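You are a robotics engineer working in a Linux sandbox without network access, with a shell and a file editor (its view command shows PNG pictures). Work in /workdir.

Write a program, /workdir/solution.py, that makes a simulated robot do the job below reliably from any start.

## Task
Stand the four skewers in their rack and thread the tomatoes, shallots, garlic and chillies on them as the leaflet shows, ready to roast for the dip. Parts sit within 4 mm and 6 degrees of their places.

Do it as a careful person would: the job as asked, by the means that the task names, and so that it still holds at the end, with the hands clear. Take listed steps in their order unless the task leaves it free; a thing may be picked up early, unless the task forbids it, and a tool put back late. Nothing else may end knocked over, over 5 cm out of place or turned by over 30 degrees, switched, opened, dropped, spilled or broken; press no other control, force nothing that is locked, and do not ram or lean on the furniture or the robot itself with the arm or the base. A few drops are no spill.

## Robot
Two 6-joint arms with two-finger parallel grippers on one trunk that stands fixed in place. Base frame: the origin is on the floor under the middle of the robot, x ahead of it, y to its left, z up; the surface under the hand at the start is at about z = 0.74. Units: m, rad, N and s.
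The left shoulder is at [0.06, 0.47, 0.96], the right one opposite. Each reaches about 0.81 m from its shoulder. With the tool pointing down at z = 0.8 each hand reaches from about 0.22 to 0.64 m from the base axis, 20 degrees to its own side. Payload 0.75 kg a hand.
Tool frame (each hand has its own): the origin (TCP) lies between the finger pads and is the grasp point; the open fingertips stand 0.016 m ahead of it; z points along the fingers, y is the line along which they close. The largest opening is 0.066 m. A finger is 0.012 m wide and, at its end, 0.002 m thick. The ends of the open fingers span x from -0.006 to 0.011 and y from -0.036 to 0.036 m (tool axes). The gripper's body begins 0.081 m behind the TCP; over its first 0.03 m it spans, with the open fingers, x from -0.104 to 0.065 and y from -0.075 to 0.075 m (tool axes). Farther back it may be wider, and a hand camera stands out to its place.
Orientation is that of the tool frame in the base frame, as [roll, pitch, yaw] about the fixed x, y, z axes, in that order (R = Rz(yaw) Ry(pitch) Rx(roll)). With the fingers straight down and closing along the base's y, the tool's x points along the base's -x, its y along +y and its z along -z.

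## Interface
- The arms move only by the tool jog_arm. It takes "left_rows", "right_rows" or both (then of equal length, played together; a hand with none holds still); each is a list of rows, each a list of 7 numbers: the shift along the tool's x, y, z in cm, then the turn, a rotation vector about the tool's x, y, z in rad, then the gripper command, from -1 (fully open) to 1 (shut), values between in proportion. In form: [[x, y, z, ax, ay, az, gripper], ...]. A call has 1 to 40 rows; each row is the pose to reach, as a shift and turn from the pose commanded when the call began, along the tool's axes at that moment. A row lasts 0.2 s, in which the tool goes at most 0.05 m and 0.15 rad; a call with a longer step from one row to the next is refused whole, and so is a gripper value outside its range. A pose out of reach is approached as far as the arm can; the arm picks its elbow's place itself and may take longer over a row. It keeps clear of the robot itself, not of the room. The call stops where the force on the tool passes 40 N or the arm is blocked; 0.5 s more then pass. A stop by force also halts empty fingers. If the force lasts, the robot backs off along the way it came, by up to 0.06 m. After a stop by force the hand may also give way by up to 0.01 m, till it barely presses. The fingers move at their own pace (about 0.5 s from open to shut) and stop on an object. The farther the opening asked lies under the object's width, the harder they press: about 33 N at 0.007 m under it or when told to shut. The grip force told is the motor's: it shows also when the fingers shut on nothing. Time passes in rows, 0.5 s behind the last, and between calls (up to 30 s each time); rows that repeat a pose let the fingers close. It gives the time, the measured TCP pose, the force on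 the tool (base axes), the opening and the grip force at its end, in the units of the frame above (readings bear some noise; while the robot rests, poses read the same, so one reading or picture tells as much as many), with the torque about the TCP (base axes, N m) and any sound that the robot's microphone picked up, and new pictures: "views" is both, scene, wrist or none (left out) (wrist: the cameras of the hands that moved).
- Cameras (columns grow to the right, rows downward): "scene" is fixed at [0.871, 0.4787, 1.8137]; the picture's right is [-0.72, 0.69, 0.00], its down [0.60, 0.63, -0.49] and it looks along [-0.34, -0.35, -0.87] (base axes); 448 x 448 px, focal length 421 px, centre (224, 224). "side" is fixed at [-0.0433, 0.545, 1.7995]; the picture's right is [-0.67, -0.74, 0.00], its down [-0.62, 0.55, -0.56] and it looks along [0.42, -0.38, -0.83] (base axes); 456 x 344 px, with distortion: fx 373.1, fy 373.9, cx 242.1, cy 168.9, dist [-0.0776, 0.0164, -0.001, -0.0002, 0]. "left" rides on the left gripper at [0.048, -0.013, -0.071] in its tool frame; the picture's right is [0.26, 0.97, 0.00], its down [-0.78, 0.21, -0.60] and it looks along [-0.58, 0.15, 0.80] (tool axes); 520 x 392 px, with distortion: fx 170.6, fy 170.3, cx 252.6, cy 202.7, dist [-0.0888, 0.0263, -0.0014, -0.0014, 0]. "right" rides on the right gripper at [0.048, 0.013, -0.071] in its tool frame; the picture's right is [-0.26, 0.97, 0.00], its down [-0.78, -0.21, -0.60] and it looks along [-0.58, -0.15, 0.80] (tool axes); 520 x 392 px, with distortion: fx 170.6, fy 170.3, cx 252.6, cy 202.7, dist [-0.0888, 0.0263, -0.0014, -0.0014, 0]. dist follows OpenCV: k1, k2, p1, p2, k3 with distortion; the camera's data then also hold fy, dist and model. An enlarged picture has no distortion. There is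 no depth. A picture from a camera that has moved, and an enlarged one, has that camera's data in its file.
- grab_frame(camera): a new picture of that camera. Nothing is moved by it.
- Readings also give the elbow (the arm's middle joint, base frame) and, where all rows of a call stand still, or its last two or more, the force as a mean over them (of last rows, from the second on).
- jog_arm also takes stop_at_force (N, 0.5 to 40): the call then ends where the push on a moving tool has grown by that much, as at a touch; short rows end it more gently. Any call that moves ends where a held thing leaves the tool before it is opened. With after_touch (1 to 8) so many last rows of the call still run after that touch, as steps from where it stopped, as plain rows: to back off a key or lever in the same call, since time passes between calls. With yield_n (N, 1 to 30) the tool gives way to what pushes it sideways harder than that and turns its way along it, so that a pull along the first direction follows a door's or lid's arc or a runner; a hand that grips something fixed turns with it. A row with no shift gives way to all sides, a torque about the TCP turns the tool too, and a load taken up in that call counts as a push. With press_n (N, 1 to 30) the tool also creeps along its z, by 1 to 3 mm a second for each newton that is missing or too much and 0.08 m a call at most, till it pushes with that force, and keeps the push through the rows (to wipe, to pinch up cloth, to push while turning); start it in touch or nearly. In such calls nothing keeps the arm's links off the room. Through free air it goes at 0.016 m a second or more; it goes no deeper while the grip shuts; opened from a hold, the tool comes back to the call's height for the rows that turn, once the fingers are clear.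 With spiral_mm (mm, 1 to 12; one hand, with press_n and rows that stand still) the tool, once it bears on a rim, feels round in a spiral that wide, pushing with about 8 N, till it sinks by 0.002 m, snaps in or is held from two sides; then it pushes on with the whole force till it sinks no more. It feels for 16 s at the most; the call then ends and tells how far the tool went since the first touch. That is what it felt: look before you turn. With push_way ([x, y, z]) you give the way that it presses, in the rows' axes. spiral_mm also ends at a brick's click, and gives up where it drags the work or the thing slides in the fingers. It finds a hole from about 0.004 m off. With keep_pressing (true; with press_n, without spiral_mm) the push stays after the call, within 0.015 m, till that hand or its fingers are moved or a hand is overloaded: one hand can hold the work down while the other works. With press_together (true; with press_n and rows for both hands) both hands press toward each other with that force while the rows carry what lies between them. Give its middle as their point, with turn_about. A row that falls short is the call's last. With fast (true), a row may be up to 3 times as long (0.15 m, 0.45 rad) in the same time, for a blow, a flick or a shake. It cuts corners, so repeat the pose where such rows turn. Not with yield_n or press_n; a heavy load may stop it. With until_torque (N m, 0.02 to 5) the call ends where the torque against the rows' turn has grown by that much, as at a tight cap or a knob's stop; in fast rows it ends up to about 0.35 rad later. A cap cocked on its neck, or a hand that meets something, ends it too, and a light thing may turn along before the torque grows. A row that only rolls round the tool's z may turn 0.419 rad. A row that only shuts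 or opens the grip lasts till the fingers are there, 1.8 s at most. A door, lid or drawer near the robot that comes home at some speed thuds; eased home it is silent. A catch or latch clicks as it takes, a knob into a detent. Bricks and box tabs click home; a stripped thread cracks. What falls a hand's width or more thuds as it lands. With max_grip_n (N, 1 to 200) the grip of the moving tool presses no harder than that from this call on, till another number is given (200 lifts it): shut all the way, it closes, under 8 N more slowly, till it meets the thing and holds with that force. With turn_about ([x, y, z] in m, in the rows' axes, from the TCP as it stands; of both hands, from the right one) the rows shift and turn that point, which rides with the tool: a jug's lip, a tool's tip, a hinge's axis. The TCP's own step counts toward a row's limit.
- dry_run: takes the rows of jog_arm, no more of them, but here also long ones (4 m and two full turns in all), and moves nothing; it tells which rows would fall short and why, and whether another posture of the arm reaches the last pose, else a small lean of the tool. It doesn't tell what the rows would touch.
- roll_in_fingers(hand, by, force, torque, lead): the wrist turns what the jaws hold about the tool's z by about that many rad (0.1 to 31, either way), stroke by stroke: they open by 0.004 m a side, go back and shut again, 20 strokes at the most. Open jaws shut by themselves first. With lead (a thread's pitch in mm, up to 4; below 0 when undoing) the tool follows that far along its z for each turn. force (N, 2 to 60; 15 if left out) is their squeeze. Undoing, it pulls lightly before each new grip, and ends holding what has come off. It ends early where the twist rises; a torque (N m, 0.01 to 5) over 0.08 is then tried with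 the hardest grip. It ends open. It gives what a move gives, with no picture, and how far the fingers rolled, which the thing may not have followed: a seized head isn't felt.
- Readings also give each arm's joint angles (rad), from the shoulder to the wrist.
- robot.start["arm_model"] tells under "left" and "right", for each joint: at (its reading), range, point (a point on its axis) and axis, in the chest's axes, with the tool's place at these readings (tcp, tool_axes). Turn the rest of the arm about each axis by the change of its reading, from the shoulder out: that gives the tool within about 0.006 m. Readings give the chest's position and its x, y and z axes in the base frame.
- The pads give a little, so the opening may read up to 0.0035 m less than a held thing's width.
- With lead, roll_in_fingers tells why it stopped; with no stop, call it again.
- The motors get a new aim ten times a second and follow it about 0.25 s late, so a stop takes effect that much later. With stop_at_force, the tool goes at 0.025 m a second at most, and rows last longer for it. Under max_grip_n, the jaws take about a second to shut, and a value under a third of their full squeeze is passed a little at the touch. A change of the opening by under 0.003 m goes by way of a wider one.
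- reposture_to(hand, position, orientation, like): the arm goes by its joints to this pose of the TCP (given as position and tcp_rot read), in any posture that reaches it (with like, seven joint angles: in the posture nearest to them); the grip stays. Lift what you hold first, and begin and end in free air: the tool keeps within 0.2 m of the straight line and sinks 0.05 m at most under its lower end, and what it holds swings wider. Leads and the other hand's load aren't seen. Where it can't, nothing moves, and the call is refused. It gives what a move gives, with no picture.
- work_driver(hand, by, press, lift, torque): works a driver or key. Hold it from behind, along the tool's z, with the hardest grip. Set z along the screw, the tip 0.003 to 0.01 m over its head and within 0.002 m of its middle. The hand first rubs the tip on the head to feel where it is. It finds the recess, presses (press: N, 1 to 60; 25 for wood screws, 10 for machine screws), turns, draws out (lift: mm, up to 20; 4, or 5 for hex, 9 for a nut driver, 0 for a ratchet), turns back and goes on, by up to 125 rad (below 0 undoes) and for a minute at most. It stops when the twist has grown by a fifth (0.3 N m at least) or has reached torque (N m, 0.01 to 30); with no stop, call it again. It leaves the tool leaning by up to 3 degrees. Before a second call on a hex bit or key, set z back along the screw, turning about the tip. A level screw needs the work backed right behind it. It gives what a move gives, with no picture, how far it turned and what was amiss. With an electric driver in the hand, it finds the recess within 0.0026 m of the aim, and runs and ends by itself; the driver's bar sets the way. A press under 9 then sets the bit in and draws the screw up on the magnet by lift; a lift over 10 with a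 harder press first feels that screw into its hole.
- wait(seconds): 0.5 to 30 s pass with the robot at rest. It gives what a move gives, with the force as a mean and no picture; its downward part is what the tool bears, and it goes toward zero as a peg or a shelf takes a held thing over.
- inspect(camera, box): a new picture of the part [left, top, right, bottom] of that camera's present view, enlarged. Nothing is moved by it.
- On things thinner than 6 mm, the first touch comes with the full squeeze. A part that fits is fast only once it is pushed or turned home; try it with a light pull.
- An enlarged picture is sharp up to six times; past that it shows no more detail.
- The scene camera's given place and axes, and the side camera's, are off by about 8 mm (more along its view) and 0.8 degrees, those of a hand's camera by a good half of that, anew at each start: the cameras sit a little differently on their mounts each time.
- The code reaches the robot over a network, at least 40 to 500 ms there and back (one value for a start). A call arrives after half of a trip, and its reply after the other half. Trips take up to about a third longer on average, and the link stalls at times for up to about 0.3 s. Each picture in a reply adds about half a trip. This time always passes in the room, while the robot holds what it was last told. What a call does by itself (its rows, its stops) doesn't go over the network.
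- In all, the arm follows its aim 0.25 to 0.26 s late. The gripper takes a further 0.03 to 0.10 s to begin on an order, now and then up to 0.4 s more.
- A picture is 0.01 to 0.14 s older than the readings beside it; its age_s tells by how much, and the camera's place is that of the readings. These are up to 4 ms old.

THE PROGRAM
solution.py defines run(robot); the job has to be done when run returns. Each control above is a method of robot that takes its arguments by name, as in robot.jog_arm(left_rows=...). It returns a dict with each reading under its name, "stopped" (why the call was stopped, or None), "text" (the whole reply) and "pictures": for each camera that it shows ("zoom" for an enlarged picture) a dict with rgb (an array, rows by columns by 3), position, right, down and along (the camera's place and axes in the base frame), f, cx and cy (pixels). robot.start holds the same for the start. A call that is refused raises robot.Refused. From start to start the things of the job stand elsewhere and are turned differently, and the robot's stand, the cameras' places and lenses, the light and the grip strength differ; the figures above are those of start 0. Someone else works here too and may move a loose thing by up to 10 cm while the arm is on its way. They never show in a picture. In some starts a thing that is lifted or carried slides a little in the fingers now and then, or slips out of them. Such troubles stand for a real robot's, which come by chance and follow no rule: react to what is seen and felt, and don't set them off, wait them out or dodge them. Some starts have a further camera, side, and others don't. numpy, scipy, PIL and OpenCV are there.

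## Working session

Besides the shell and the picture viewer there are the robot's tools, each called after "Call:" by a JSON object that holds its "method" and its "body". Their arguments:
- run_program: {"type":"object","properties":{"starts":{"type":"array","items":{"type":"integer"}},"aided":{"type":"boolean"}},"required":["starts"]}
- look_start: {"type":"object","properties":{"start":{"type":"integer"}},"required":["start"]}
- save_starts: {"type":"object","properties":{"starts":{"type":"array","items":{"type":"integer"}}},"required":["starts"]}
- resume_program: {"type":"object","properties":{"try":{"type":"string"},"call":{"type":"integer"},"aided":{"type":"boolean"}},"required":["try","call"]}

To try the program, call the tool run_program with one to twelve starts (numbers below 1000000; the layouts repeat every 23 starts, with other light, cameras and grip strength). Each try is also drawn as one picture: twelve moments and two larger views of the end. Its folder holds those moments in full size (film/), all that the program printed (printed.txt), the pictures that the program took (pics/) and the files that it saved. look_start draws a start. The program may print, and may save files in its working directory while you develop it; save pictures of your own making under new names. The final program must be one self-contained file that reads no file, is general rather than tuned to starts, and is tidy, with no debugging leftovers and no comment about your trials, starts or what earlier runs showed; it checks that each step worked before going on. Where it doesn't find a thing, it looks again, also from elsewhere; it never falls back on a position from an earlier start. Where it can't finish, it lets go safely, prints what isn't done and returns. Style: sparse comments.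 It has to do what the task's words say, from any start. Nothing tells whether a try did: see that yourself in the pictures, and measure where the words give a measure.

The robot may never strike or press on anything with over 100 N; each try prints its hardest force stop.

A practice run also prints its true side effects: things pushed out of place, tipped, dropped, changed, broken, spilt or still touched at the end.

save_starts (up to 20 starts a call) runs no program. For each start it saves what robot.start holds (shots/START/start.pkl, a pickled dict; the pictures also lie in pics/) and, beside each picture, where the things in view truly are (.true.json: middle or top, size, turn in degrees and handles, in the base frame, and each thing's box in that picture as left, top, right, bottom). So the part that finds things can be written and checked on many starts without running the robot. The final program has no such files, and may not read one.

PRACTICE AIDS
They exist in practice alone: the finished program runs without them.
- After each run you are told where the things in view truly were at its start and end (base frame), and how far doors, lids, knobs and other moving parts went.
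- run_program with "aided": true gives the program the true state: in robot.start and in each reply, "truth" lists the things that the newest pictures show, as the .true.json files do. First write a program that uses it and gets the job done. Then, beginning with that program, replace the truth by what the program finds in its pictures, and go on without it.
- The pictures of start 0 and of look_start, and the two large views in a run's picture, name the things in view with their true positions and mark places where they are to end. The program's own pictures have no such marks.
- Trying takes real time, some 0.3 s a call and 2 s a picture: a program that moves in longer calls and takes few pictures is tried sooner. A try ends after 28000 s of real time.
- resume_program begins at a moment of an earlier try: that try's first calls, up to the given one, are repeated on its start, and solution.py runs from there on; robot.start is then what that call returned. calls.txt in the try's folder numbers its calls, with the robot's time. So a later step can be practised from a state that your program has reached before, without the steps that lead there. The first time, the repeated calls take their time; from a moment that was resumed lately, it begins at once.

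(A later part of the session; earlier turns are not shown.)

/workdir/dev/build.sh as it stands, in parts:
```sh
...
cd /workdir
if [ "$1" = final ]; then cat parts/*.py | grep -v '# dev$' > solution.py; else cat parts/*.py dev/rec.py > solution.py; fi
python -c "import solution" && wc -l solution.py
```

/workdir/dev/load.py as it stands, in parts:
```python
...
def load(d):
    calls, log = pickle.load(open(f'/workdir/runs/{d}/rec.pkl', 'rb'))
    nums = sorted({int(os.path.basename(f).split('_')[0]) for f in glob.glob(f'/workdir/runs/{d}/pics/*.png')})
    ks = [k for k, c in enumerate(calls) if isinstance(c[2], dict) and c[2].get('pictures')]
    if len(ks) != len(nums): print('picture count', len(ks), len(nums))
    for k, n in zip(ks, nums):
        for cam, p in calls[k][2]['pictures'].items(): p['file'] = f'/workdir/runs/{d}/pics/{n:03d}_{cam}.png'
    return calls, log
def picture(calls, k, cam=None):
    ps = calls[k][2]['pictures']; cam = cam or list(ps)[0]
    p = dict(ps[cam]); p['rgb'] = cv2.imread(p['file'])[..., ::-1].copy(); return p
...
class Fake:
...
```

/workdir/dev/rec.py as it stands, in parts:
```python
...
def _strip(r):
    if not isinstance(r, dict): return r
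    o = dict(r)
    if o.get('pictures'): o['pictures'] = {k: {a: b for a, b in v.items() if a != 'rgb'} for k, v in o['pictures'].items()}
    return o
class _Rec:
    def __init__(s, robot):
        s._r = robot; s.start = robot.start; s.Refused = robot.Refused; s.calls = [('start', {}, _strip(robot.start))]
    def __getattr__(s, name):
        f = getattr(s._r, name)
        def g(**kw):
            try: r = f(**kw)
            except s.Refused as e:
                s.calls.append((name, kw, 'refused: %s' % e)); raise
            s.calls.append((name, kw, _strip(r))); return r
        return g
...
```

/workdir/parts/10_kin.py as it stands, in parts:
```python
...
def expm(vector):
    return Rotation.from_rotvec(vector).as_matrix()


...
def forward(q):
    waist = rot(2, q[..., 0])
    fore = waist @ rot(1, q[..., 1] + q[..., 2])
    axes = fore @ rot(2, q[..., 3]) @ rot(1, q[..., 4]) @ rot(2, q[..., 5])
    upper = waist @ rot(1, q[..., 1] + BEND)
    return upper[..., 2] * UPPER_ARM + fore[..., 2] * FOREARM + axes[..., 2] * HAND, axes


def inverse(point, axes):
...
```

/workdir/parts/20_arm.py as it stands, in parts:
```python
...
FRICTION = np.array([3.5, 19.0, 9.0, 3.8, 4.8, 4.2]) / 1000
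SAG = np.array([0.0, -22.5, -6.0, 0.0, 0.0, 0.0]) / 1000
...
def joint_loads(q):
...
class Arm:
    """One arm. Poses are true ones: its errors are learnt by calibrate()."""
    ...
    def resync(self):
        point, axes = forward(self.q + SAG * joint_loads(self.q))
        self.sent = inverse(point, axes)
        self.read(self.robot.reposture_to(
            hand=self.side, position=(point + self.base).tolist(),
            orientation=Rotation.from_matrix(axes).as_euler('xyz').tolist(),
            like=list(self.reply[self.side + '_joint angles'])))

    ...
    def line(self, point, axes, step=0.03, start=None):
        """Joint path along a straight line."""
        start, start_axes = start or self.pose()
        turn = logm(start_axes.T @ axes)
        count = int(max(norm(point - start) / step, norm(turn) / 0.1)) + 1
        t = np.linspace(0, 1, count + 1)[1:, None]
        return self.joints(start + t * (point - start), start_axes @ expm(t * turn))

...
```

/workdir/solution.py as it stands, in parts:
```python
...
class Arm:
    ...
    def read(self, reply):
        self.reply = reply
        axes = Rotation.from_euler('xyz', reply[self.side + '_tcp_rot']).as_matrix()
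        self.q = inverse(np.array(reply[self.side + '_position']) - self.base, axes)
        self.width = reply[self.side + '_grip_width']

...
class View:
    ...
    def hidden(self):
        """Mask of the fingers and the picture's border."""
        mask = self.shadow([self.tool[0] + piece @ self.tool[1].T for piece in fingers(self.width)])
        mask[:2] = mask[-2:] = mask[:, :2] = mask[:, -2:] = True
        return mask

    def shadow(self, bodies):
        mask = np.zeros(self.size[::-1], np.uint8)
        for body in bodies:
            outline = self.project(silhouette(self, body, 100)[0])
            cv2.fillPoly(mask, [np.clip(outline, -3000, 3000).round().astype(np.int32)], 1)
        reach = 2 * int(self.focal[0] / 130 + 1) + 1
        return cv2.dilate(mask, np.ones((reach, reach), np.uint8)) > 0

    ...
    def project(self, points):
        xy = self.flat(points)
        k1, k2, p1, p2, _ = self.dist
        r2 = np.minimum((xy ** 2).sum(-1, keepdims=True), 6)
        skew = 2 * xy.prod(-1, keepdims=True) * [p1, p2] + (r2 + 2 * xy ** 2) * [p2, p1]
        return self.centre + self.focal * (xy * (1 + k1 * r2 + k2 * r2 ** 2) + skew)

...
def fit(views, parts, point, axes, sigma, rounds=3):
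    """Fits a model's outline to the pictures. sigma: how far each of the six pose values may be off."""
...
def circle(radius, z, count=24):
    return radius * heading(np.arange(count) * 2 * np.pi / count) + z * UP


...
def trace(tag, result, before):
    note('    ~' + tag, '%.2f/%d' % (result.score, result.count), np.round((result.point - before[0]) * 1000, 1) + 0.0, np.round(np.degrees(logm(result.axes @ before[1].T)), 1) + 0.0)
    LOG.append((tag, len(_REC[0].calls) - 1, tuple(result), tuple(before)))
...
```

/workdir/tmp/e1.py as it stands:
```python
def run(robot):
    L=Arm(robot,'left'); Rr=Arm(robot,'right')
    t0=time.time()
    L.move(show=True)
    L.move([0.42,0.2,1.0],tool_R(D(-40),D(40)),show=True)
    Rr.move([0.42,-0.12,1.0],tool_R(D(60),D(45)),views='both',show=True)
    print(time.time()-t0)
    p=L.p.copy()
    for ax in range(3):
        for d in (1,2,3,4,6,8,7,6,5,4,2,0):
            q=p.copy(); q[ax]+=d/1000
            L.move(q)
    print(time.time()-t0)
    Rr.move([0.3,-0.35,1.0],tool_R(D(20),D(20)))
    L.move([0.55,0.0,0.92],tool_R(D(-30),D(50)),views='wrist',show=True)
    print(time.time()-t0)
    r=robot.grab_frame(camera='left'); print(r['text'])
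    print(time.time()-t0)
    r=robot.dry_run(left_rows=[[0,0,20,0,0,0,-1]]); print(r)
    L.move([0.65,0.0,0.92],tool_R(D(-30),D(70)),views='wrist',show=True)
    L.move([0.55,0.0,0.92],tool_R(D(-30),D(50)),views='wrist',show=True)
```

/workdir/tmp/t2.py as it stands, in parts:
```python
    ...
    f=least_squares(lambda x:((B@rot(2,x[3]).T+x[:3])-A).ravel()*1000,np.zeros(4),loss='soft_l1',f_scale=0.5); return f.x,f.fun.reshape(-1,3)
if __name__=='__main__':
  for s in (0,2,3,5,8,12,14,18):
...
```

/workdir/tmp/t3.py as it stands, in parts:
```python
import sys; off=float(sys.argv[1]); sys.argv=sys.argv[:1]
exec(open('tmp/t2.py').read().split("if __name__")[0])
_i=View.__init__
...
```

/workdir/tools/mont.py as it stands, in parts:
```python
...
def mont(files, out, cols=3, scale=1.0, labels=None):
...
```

```bash
cd /workdir; for s in 0 3 14; do echo == $s; grep -v '^ ' runs/012_start$s/log.txt | cut -c1-170; done
cat > dev/replay.py <<'EOF'
"""Replays a recorded run against the current parts (or the run's own solution) and draws the fits."""
import sys; sys.path.insert(0,'/workdir/dev'); sys.path.insert(0,'/workdir/tools')
from load import *; from mont import mont
class Stop(BaseException): pass
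class Replay:
    replay=True
    class Refused(Exception): pass
    def __init__(s,d,until):
        s.calls,s.log=load(d); s.k=0; s.until=until
        s.start=dict(s.calls[0][2]); s.start['pictures']={c:picture(s.calls,0,c) for c in ('left','right')}
    def __getattr__(s,name):
        def f(**kw):
            s.k+=1
            if s.k>=len(s.calls) or s.k>s.until: raise Stop
            n,_,r=s.calls[s.k]
            if n!=name: print('diverged at',s.k,n,name); raise Stop
            if isinstance(r,str): raise s.Refused(r)
            r=dict(r)
            if r.get('pictures'): r['pictures']={c:picture(s.calls,s.k,c) for c in r['pictures']}
            return r
        return f
def draw(G,view,parts,poses,gamma=0.7):
    im=((view.rgb[...,::-1]/255.)**gamma*255).astype(np.uint8).copy()
    cv2.drawContours(im,cv2.findContours(view.hidden.astype(np.uint8),cv2.RETR_LIST,cv2.CHAIN_APPROX_NONE)[0],-1,(255,128,0),1)
    for pose,c in zip(poses,((0,255,255),(0,255,0))):
        for part in parts:
            for u in view.project(G['silhouette'](view,pose[0]+part.points@pose[1].T,part.count)[0]):
                if np.abs(u).max()<2000: cv2.circle(im,tuple((u*8).round().astype(int)),8,c,-1,cv2.LINE_AA,3)
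    return im
def replay(d,until=10**9,own=True,patch=None):
    G={'__name__':'sol'}
    src=open(f'/workdir/runs/{d}/solution.py').read() if own else open('/workdir/solution.py').read()
    exec(compile(src,'sol','exec'),G); rb=Replay(d,until); F=[]; fit=G['fit']; trace=G['trace']; last=[None]
    def fit2(views,parts,*a,**k):
        last[0]=(views,parts); return fit(views,parts,*a,**k)
    def trace2(tag,result,before):
        trace(tag,result,before); F.append((rb.k,tag,*last[0],before,result))
    G['fit']=fit2; G['trace']=trace2; J=[]; init=G['Job'].__init__
    def init2(s,r): J.append(s); init(s,r)
    G['Job'].__init__=init2
    if patch: patch(G)
    try: G['run'](rb)
    except Stop: pass
    G['fit']=fit
    return G,J[0],F,rb
def show(G,F,ks,out='/workdir/tmp/a.png',cols=3):
    sel=[f for f in F if f[0] in ks]
    mont([draw(G,f[2][0],f[3],(f[4],f[5])) for f in sel],out,cols,1.0,['%d %s %.2f'%(f[0],f[1],f[5].score) for f in sel])
if __name__=='__main__':
    ks=[int(a) for a in sys.argv[2:]]; G,job,F,rb=replay(sys.argv[1],max(ks)); show(G,F,ks)
EOF
```

```text
== 0
60 survey [4, 4, 4, 4] [2, 2]
60 rack 6.0 [0.518 0.0682 0.742] 1.4 [0.415 0.07 0.74] 22.4 0
63     ~rack 0.80/262 [-0.8 0.2 -0.6] [0.1 0 0]
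67   rack grip left [-0.032 0 0.032] 27.8
68   drawn [6.6 3.2 0.7] [0.169 -0.638 -0.749]
73     ~rack 0.90/298 [2.5 -0.4 0.4] [0.0 0.0 -2.6]
73   rack now [0.425 0.0725 0.74] 19.1 [0.415 0.07 0.74] 22.4
73 rack 1.8 [0.425 0.0725 0.74] 19.1 [0.425 0.0725 0.74] 19.1 0
73 skewer [0.519 -0.356 0.745] right [0.0 50.0] True 1.4 99.2
76     ~spot skewer 0.77/142 [1.4 0.8 -0.1] [0.3 0.9 0]
80   shut 0.786 2.3 4.0 [61.7 0.0 60.1]
82     ~load skewer 0.68/91 [-0.2 1.0 1.9] [-0.1 1.9 0.1]
84     ~rack 0.00/0 [0 0 0] [0 0 0]
84     ~load skewer 0.41/86 [3.8 -0.8 0.4] [0.1 1.8 -0.2]
92   stood 0 5.3 [1.5 -0.6 1.7]
96     ~skewer 0.82/96 [0.4 0 0] [-0.3 0.4 0]
96 skewer [0.523 -0.296 0.745] right [10.0 28.0] True 0.738 164.7
98     ~spot skewer 0.72/140 [-0.2 1.4 0.0] [0.2 0.4 0]
101   shut 0.382 2.6 4.0 [38.9 0.4 77.6]
103     ~load skewer 0.71/119 [1.6 0.5 -2.5] [-0.3 1.6 0.2]
105     ~rack 0.00/0 [0 0 0] [0 0 0]
105     ~load skewer 0.55/121 [2.7 0.4 -0.4] [-0.1 0.3 0.1]
108   stood 0 0.913 [1.3 -0.1 5.1]
112     ~skewer 0.79/110 [0.6 -0.2 0.1] [0 0.1 0]
112 skewer [0.527 -0.236 0.745] right [330.0 -12.0] True 0.498 194.1
114     ~spot skewer 0.69/150 [-2.2 1.2 0.4] [0.5 -0.4 0]
119   shut 0.452 2.6 4.0 [-12.8 -0.5 85.5]
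121     ~load skewer 0.54/39 [4.1 0.3 0.8] [0.2 4.8 0.0]
Traceback (most recent call last):
<run_path>.Trouble: no hold of a skewer

== 3
60 survey [4, 4, 4, 4] [2, 2]
60 rack 5.5 [0.514 0.0286 0.742] 90.1 [0.4 0.025 0.74] 41.1 0
63     ~rack 0.84/222 [1.2 -0.1 -0.4] [0.2 0 -0.1]
68   rack grip left [0.0335 0.000535 0.0324] 28.9
69   drawn [11.7 6.5 4.6] [-0.0 -1.3 0.6]
74     ~rack 0.16/75 [2.8 0.2 0.0] [0 0 0]
75   rack now [0.445 0.0217 0.741] 91.3 [0.4 0.025 0.74] 41.1
75 rack 6.3 [0.445 0.0217 0.741] 91.3 [0.4 0.025 0.74] 49.3 1
75 shallot [0.437 0.179 0.753] left [10.0 10.0] False 5.1 126.0
78     ~spot shallot 0.34/80 [-5.1 3.6 0.1] [-0.1 -0.2 47.6]
Traceback (most recent call last):
<run_path>.Trouble: lost a shallot

== 14
60 survey [4, 4, 4, 4] [2, 2]
60 rack 7.1 [0.47 0.000163 0.741] 91.5 [0.46 0.01 0.74] 77.5 0
63     ~rack 0.81/169 [-0.6 -1.3 0.6] [-0.1 0 -0.2]
66   rack grip left [0.038 0 0.032] 27.7
67   drawn [-1.5 -3.0 -0.8] [-0.7 -0.3 1.7]
72     ~rack 0.93/202 [4.7 2.7 0.6] [0.0 0.0 7.7]
72   rack now [0.464 0.00914 0.74] 86.9 [0.46 0.01 0.74] 77.5
72 rack 6.9 [0.464 0.00914 0.74] 86.9 [0.46 0.01 0.74] 79.9 0
74     ~rack 0.75/170 [-0.7 0.2 0.6] [0 0 -0.3]
77   rack grip left [0.038 0 0.032] 27.7
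78   drawn [0.121 -0.614 -0.00539] [-0.1 0.1 1.7]
83     ~rack 0.90/193 [3.2 0.1 0.9] [0.0 0.0 5.3]
83   rack now [0.464 0.00923 0.74] 86.9 [0.46 0.01 0.74] 79.9
83 rack 7.0 [0.464 0.00923 0.74] 86.9 [0.445 0.01 0.74] 79.9 0
85     ~rack 0.75/169 [-0.8 -0.2 0.7] [0 0 -0.3]
89   rack grip left [0.038 0 0.032] 27.4
90   drawn [5.1 2.6 2.5] [-0.4 -0.4 1.7]
95     ~rack 0.93/201 [0.9 0 0.7] [0.0 0.0 1.5]
95   rack now [0.452 0.0122 0.74] 83.2 [0.445 0.01 0.74] 79.9
95 rack 3.7 [0.452 0.0122 0.74] 83.2 [0.452 0.0122 0.74] 83.2 0
95 skewer [0.537 -0.425 0.745] right [20.0 35.0] True 0.904 113.8
98     ~spot skewer 0.72/138 [0.0 1.3 -0.1] [-0.1 1.1 0.0]
103   shut 0.845 2.7 4.0 [47.8 0.7 73.6]
105     ~load skewer 0.62/78 [-0.7 -0.1 1.0] [0 0.1 0]
107     ~rack 0.00/0 [0 0 0] [0 0 0]
107     ~load skewer 0.36/78 [1.0 0.1 -2.9] [0.4 -2.3 -0.2]
115   stood 0 1.9 [5.5 3.1 23.8]
119     ~skewer 0.76/110 [0.5 0.6 0.2] [-0.4 0.6 0]
119 skewer [0.535 -0.365 0.745] right [30.0 20.0] True 0.594 220.6
121     ~spot skewer 0.71/139 [-0.4 1.0 0.1] [-0.2 0.5 0]
128   shut 0.968 2.5 4.0 [29.1 0.5 81.8]
130     ~load skewer 0.47/74 [1.5 0.1 -1.3] [-0.2 1.6 0.1]
Traceback (most recent call last):
<run_path>.Trouble: no hold of a skewer
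```

```bash
cd /workdir && python dev/replay.py 012_start0 76 82 84 96 103 105 121; sed -n 82,96p runs/012_start0/calls.txt | tr '\n' ';'; python - <<'EOF'
import sys; sys.path.insert(0,'dev'); from load import *
for d,ks in (('012_start0',range(83,95)),('012_start14',range(106,118))):
    calls,log=load(d); print()
    for k in ks:
        n,kw,r=calls[k]
        if n=='jog_arm': print(k,len(kw['right_rows']),r['clock'],np.array(r['right_position']),np.array(r['right_joint angles']),np.array(r['right_contact_force']),np.array(kw['right_rows'][-1]))
EOF
```

```text
diverged at 81 jog_arm grab_frame
82 142.4 s grab_frame;83 150.2 s jog_arm;84 150.3 s grab_frame;85 151.5 s jog_arm;86 152.6 s jog_arm;87 153.6 s jog_arm;88 154.7 s jog_arm;89 155.7 s jog_arm;90 157.1 s jog_arm;91 157.2 s inspect;92 159.8 s jog_arm;93 160.7 s jog_arm;94 163.0 s jog_arm;95 164.7 s jog_arm;96 164.9 s inspect;
83 35 150.2 [0.5126 0.1012 0.8729] [ 0.998  1.058  0.     0.714 -0.658  0.623  0.846] [2.4 4.3 3.6] [ 1.1775 45.5524  1.7818 -0.4024 -0.0359 -0.3442  1.    ]
85 2 151.5 [0.5117 0.1013 0.8619] [ 0.998  1.066  0.     0.733 -0.679  0.597  0.871] [1.7 4.  3.4] [ 0.844  -0.3015  0.7822  0.0032 -0.0003  0.0032  1.    ]
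86 2 152.6 [0.5131 0.1004 0.8619] [ 0.997  1.07   0.     0.728 -0.679  0.6    0.869] [ -8.8 -15.    2.2] [-0.5774 -0.0075 -0.1732  0.0025 -0.0083  0.0032  1.    ]
87 2 153.6 [0.5139 0.1005 0.8631] [ 0.998  1.075  0.     0.716 -0.679  0.611  0.869] [-10.7 -18.8   2.8] [-0.0624  0.2487 -0.0872 -0.0032 -0.0024 -0.0006  1.    ]
88 2 154.7 [0.5127 0.1017 0.869 ] [ 0.998  1.059  0.     0.728 -0.675  0.6    0.873] [ 9.4 15.1 -4.8] [-3.0937  0.0639 -2.0868 -0.0158 -0.0432  0.0184  1.    ]
89 2 155.7 [0.5137 0.1012 0.8611] [ 0.998  1.079  0.     0.717 -0.684  0.602  0.873] [-10.  -18.3   2.4] [ 3.1028 -0.2735  1.9802  0.0159  0.0414 -0.0182  1.    ]
90 3 157.1 [0.5144 0.1036 0.8726] [ 0.998  1.065  0.     0.71  -0.681  0.604  0.869] [-2.1 -2.4 -5. ] [-3.5487  0.2396 -2.2696 -0.0149 -0.0503  0.0209  1.    ]
92 9 159.8 [0.5146 0.1013 0.8329] [ 0.997  1.124  0.     0.721 -0.73   0.56   0.929] [ -8.4 -14.5   6.6] [ 7.0188 -0.5189  4.0539  0.0149  0.0623 -0.0216  1.    ]
93 1 160.7 [0.5146 0.1015 0.8331] [ 0.995  1.124  0.     0.721 -0.724  0.56   0.923] [ 3.9  7.  -1.7] [-2.2328  0.0399 -1.1487 -0.0053 -0.0289  0.01    1.    ]
94 3 163.0 [0.5145 0.1016 0.8331] [ 0.997  1.122  0.     0.724 -0.737  0.557  0.935] [-0.4 -1.3  0.4] [0.     0.     0.     0.     0.     0.     0.5068]

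106 37 204.4 [0.465  0.0997 0.8704] [ 1.005  1.126  0.     0.436 -0.211  1.045  0.382] [-11.2 -16.8   0.3] [-8.1089 52.0073  8.9141 -0.1706  0.029  -0.2803  1.    ]
108 2 206.3 [0.4636 0.1023 0.8681] [ 1.005  1.121  0.     0.457 -0.201  1.021  0.386] [10.9 19.2 -0.5] [-1.0221  0.2724 -1.4875 -0.0198 -0.0283  0.0109  1.    ]
109 2 207.6 [0.4637 0.1003 0.8555] [ 1.005  1.131  0.     0.473 -0.209  1.009  0.387] [-4.8 -7.6  1.4] [ 2.4238 -0.3615  2.8145  0.021   0.0449 -0.0168  1.    ]
110 2 208.8 [0.4632 0.1015 0.862 ] [ 1.005  1.114  0.     0.489 -0.204  0.997  0.38 ] [12.7 22.1 -2. ] [-2.2348  0.2273 -2.7407 -0.0186 -0.0475  0.0078  1.    ]
111 2 210.1 [0.4632 0.0999 0.861 ] [ 1.005  1.119  0.     0.48  -0.208  1.011  0.384] [-12.  -19.4  -0.7] [ 1.821  -0.2114  2.1783  0.0168  0.0379 -0.0025  1.    ]
112 2 211.4 [0.4643 0.1026 0.8623] [ 1.005  1.119  0.     0.478 -0.204  0.995  0.382] [2.6 5.5 2.5] [-0.1625  0.2032  0.0517 -0.0098 -0.0092 -0.0036  1.    ]
113 2 212.7 [0.4632 0.0993 0.86  ] [ 1.004  1.122  0.     0.475 -0.204  1.016  0.384] [ 1.4  1.4 -2.2] [-0.75   -0.2141 -1.4188  0.0049 -0.0063  0.0062  1.    ]
115 7 215.4 [0.4699 0.1039 0.8506] [ 1.002  1.119  0.     0.531 -0.229  0.915  0.403] [-1.1 -4.8 13.2] [ 3.4369 -0.1566  4.6717  0.0091  0.0267 -0.0044  1.    ]
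116 2 216.7 [0.47   0.1041 0.8507] [ 1.002  1.127  0.     0.511 -0.227  0.929  0.405] [ 5.7  6.9 -0.6] [-3.4048  0.0706 -3.4072 -0.0156 -0.0727  0.0025  1.    ]
117 3 218.8 [0.4694 0.1042 0.8505] [ 1.002  1.129  0.     0.506 -0.222  0.934  0.403] [ -8.8 -14.5  -1.4] [0.     0.     0.     0.     0.     0.     0.4947]
```

View /workdir/tmp/a.png

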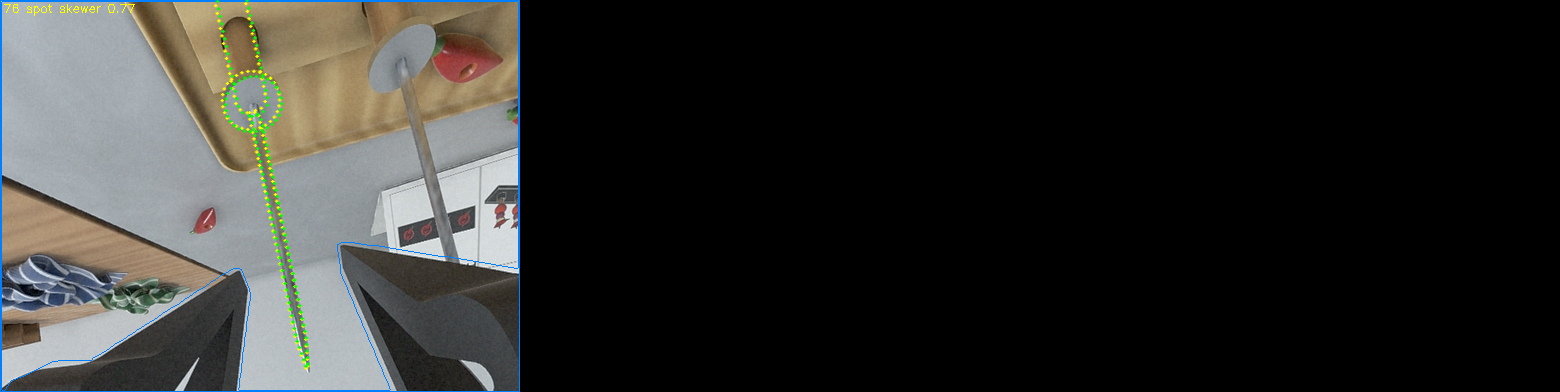

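```bash
cd /workdir && sed -n 58,83p runs/012_start0/calls.txt | tr '\n' ';'; cat > tmp/t11.py <<'EOF'
import sys; sys.path.insert(0,'dev'); from replay import *
G,job,F,rb=replay('012_start0',82)
cal=[l for l in rb.log if l[0]=='cal'][0]
print(); print(np.abs(cal[1][0]-job.arms[0].errors).max(),np.abs(cal[1][1]-job.arms[1].errors).max())
print('\n'.join(G['TEXT'][-12:]))
for k in range(74,83): n,kw,r=rb.calls[k]; print(k,n,len(kw.get('right_rows',[])),r.get('clock'),r.get('right_position'))
EOF
python tmp/t11.py
```

```text
58 78.7 s grab_frame;59 81.0 s jog_arm;60 81.4 s grab_frame;61 99.2 s jog_arm;62 106.1 s jog_arm;63 106.2 s grab_frame;64 107.6 s jog_arm;65 109.2 s jog_arm;66 110.3 s jog_arm;67 112.3 s jog_arm;68 117.4 s jog_arm;69 118.2 s jog_arm;70 119.7 s jog_arm;71 121.7 s jog_arm;72 123.2 s jog_arm;73 123.3 s grab_frame;74 129.6 s jog_arm;75 134.2 s jog_arm;76 134.4 s inspect;77 135.8 s jog_arm;78 137.4 s jog_arm;79 138.6 s jog_arm;80 140.6 s jog_arm;81 142.3 s jog_arm;82 142.4 s grab_frame;83 150.2 s jog_arm;diverged at 81 jog_arm grab_frame

4.608095815128964e-06 2.1268368440766463e-06
60 survey [4, 4, 4, 4] [2, 2]
60 rack 6.0 [0.518 0.0682 0.742] 1.4 [0.415 0.07 0.74] 22.4 0
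63     ~rack 0.80/262 [-0.8 0.2 -0.6] [0.1 0 0]
67   rack grip left [-0.032 0 0.032] 27.8
68   drawn [6.6 3.2 0.7] [0.169 -0.638 -0.749]
73     ~rack 0.90/298 [2.5 -0.4 0.4] [0.0 0.0 -2.6]
73   rack now [0.425 0.0725 0.74] 19.1 [0.415 0.07 0.74] 22.4
73 rack 1.8 [0.425 0.0725 0.74] 19.1 [0.425 0.0725 0.74] 19.1 0
73 skewer [0.519 -0.356 0.745] right [0.0 50.0] True 1.4 99.2
76     ~spot skewer 0.77/142 [1.4 0.8 -0.1] [0.3 0.9 0]
79   shut 0.997 22.0 4.0 [61.8 -0.4 60.2]
74 jog_arm 0 129.6 [0.2509, -0.4673, 1.0795]
75 jog_arm 20 134.2 [0.5098, -0.3533, 0.8762]
76 inspect 0 None None
77 jog_arm 2 135.8 [0.5099, -0.3534, 0.8558]
78 jog_arm 4 137.4 [0.5095, -0.3557, 0.8307]
79 jog_arm 2 138.6 [0.5091, -0.355, 0.8289]
80 jog_arm 6 140.6 [0.5091, -0.3554, 0.8287]
81 jog_arm 5 142.3 [0.5064, -0.3545, 0.8719]
82 grab_frame 0 None None
```

```bash
cd /workdir && python - <<'EOF'
s=open('dev/rec.py').read()
s=s.replace("s.calls.append((name, kw, _strip(r))); return r","s.calls.append((name, dict(kw, _by=_by()), _strip(r))); return r")
s=s.replace("class _Rec:","""def _by():
    import sys
    f = sys._getframe(2); n = []
    while f and len(n) < 7: n.append(f.f_code.co_name); f = f.f_back
    return n
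class _Rec:""")
open('dev/rec.py','w').write(s)
s=open('dev/replay.py').read()
s=s.replace('''            n,_,r=s.calls[s.k]
            if n!=name''','''            fr=sys._getframe(1); asked=[]
            while fr: asked.append(fr.f_code.co_name); fr=fr.f_back
            while True:
                n,kw0,r=s.calls[s.k]; by=kw0.get('_by')
                if ('settle' in by and 'settle' not in asked) if by else (n=='jog_arm' and name!=n):
                    for a in s.job[0].arms: a.read(r)
                    s.k+=1
                elif ('settle' in asked and 'settle' not in by) if by else (name=='jog_arm' and name!=n):
                    s.k-=1; return s.last
                else: break
            if n=='jog_arm': s.last=r
            if n!=name''').replace("J=[];","J=rb.job=[];")
open('dev/replay.py','w').write(s)
EOF
python dev/replay.py 012_start0 82 84 96 103 105 121
```

```text
Traceback (most recent call last):
  File "sol", line 1587, in run
  File "sol", line 1548, in run
  File "sol", line 1541, in run
  File "sol", line 1494, in bring
  File "sol", line 1377, in take
sol.Trouble: no hold of a skewer
```

View /workdir/tmp/a.png

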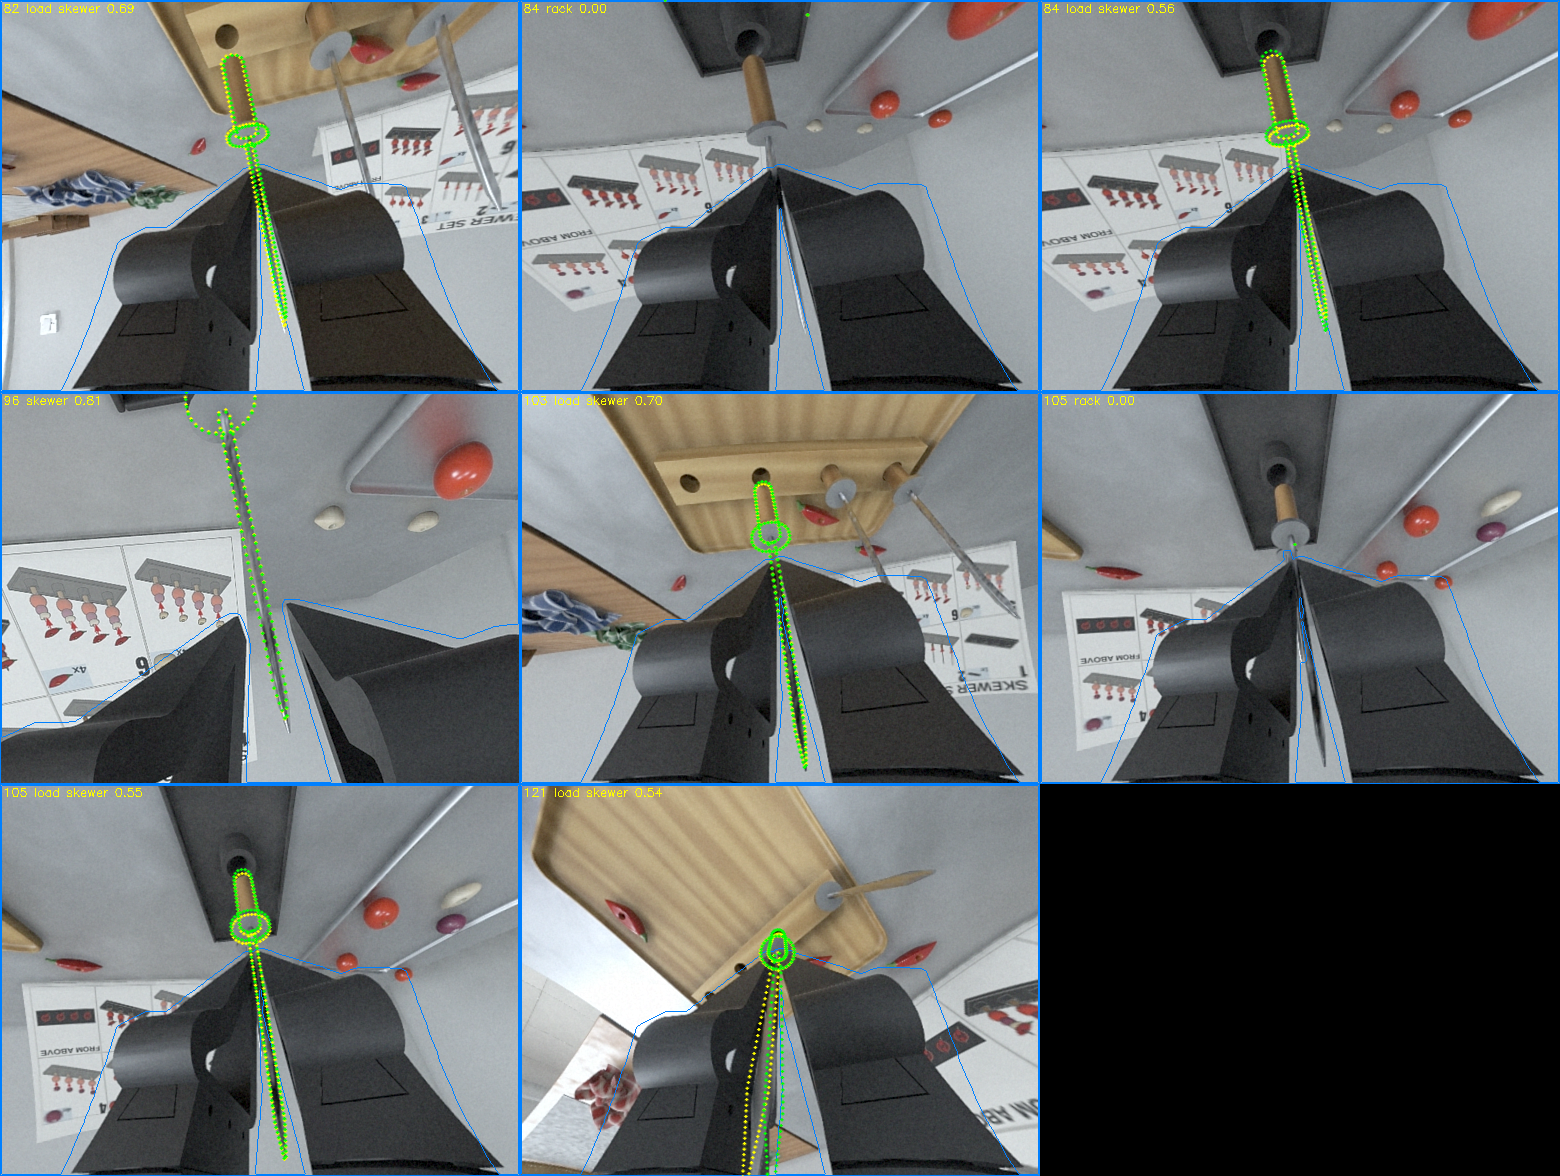

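```bash
cd /workdir && cat > tmp/t12.py <<'EOF'
import sys; sys.path.insert(0,'dev'); from load import *
G=lib('10','20','30'); globals().update(G)
import pickle
def moves(d):
    calls,log=load(d); rb=Fake(calls); arms={h:Arm(rb,h) for h in('left','right')}; out=[]; sent={}
    for n,kw,r in calls[1:]:
        if not isinstance(r,dict): continue
        if n=='reposture_to':
            a=arms[kw['hand']]; sent[a]=(np.array(kw['position'])-a.base,Rotation.from_euler('xyz',kw['orientation']).as_matrix()); a.read(r)
        if n=='jog_arm':
            h='left' if 'left_rows' in kw else 'right'; a=arms[h]; rows=np.array(kw[h+'_rows']); p,R=sent[a]
            P=p+rows[:,:3]@R.T/100; A=R@expm(rows[:,3:6]); Q=inverse(np.r_[[p],P],np.r_[[R],A]); q0=a.q; a.read(r); sent[a]=(P[-1],A[-1])
            if r['stopped']: sent[a]=forward(a.q)
            out.append((h,q0,Q,a.q,kw.get('_by'),r))
    return out
if __name__=='__main__':
  import matplotlib; matplotlib.use('Agg'); import matplotlib.pyplot as plt
  fig,ax=plt.subplots(2,3,figsize=(15,8)); ax=ax.ravel()
  for d,m in zip(sys.argv[1:],'o^sx+*'):
    M=moves(d)
    for h,q0,Q,q,by,r in M:
        L=joint_loads(q)
        for j in range(6):
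            dq=q[j]-q0[j]; last=Q[-1,j]-Q[max(len(Q)-4,0),j]
            if abs(dq)>0.002 and dq*last>0: ax[j].plot(L[j] if j in(1,2) else np.log10(abs(dq)),(Q[-1,j]-q[j])*1000,m,c=('r' if dq>0 else 'b') if abs(dq)>0.02 else ('orange' if dq>0 else 'c'),ms=4,mfc='none' if h=='left' else None)
  for j in (1,2):
    x=np.array([0.3,1.7]); ax[j].plot(x,x*(SAG[j]+FRICTION[j])*1000,'r',x,x*(SAG[j]-FRICTION[j])*1000,'b')
  for j in (0,3,4,5): ax[j].axhline(FRICTION[j]*1000); ax[j].axhline(-FRICTION[j]*1000); ax[j].set_ylim(-15,15)
  plt.tight_layout(); plt.savefig('tmp/a.png',dpi=90)
EOF
python -c "import matplotlib; print(matplotlib.__version__)"; python tmp/t12.py 012_start0 012_start3 012_start14
```

```text
Traceback (most recent call last):
  File "<string>", line 1, in <module>
    import matplotlib; print(matplotlib.__version__)
    ^^^^^^^^^^^^^^^^^
ModuleNotFoundError: No module named 'matplotlib'
Traceback (most recent call last):
  File "/workdir/tmp/t12.py", line 17, in <module>
    import matplotlib; matplotlib.use('Agg'); import matplotlib.pyplot as plt
    ^^^^^^^^^^^^^^^^^
ModuleNotFoundError: No module named 'matplotlib'
```

```bash
cd /workdir && cat > tools/plot.py <<'EOF'
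import cv2,numpy as np
def plot(series,xl,yl,title='',size=(500,380)):
    w,h=size; im=np.full((h,w,3),255,np.uint8)
    f=lambda x,y:(int(35+(x-xl[0])/(xl[1]-xl[0])*(w-45)),int(h-20-(y-yl[0])/(yl[1]-yl[0])*(h-35)))
    for x in np.linspace(*xl,7): cv2.line(im,f(x,yl[0]),f(x,yl[1]),(225,225,225)); cv2.putText(im,'%.3g'%x,(f(x,0)[0]-10,h-5),0,0.35,(0,0,0))
    for y in np.linspace(*yl,9): cv2.line(im,f(xl[0],y),f(xl[1],y),(225,225,225)); cv2.putText(im,'%.3g'%y,(1,f(0,y)[1]+3),0,0.35,(0,0,0))
    for xs,ys,c,mode in series:
        P=[f(x,y) for x,y in zip(xs,ys)]
        if mode=='l': cv2.polylines(im,[np.array(P,np.int32)],0,c,1,cv2.LINE_AA)
        else:
            for p in P: cv2.circle(im,p,2,c,-1 if mode=='o' else 1,cv2.LINE_AA)
    cv2.putText(im,title,(60,12),0,0.45,(0,0,0)); return im
EOF
python - <<'EOF'
s=open('/workdir/tmp/t12.py').read()
s=s[:s.index("if __name__")]+'''if __name__=='__main__':
  sys.path.insert(0,'tools'); from plot import plot; from mont import mont
  S=[[] for j in range(6)]
  for d in sys.argv[1:]:
    for h,q0,Q,q,by,r in moves(d):
        L=joint_loads(q)
        for j in range(6):
            dq=q[j]-q0[j]; last=Q[-1,j]-Q[max(len(Q)-4,0),j]
            if abs(dq)>0.002 and dq*last>0: S[j].append(([L[j] if j in(1,2) else np.log10(abs(dq))],[(Q[-1,j]-q[j])*1000],((0,0,255) if dq>0 else (255,0,0)) if abs(dq)>0.02 else ((0,160,255) if dq>0 else (200,200,0)),'o' if h=='left' else 'c'))
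  ims=[]
  for j in range(6):
    x=np.array([0.2,2.0]) if j in(1,2) else np.array([-3,0.]); k=x if j in(1,2) else np.ones(2)
    S[j]+=[(x,k*(SAG[j]+g*FRICTION[j])*1000,(0,0,0),'l') for g in(1,-1)]
    ims.append(plot(S[j],x,{1:(-70,10),2:(-30,10)}.get(j,(-16,16)),'joint %d'%j))
  mont(ims,'tmp/a.png',3,1.0,['']*6)
'''
open('/workdir/tmp/t12.py','w').write(s)
EOF
python tmp/t12.py 012_start0 012_start3 012_start14
```

```text
(no output)
```

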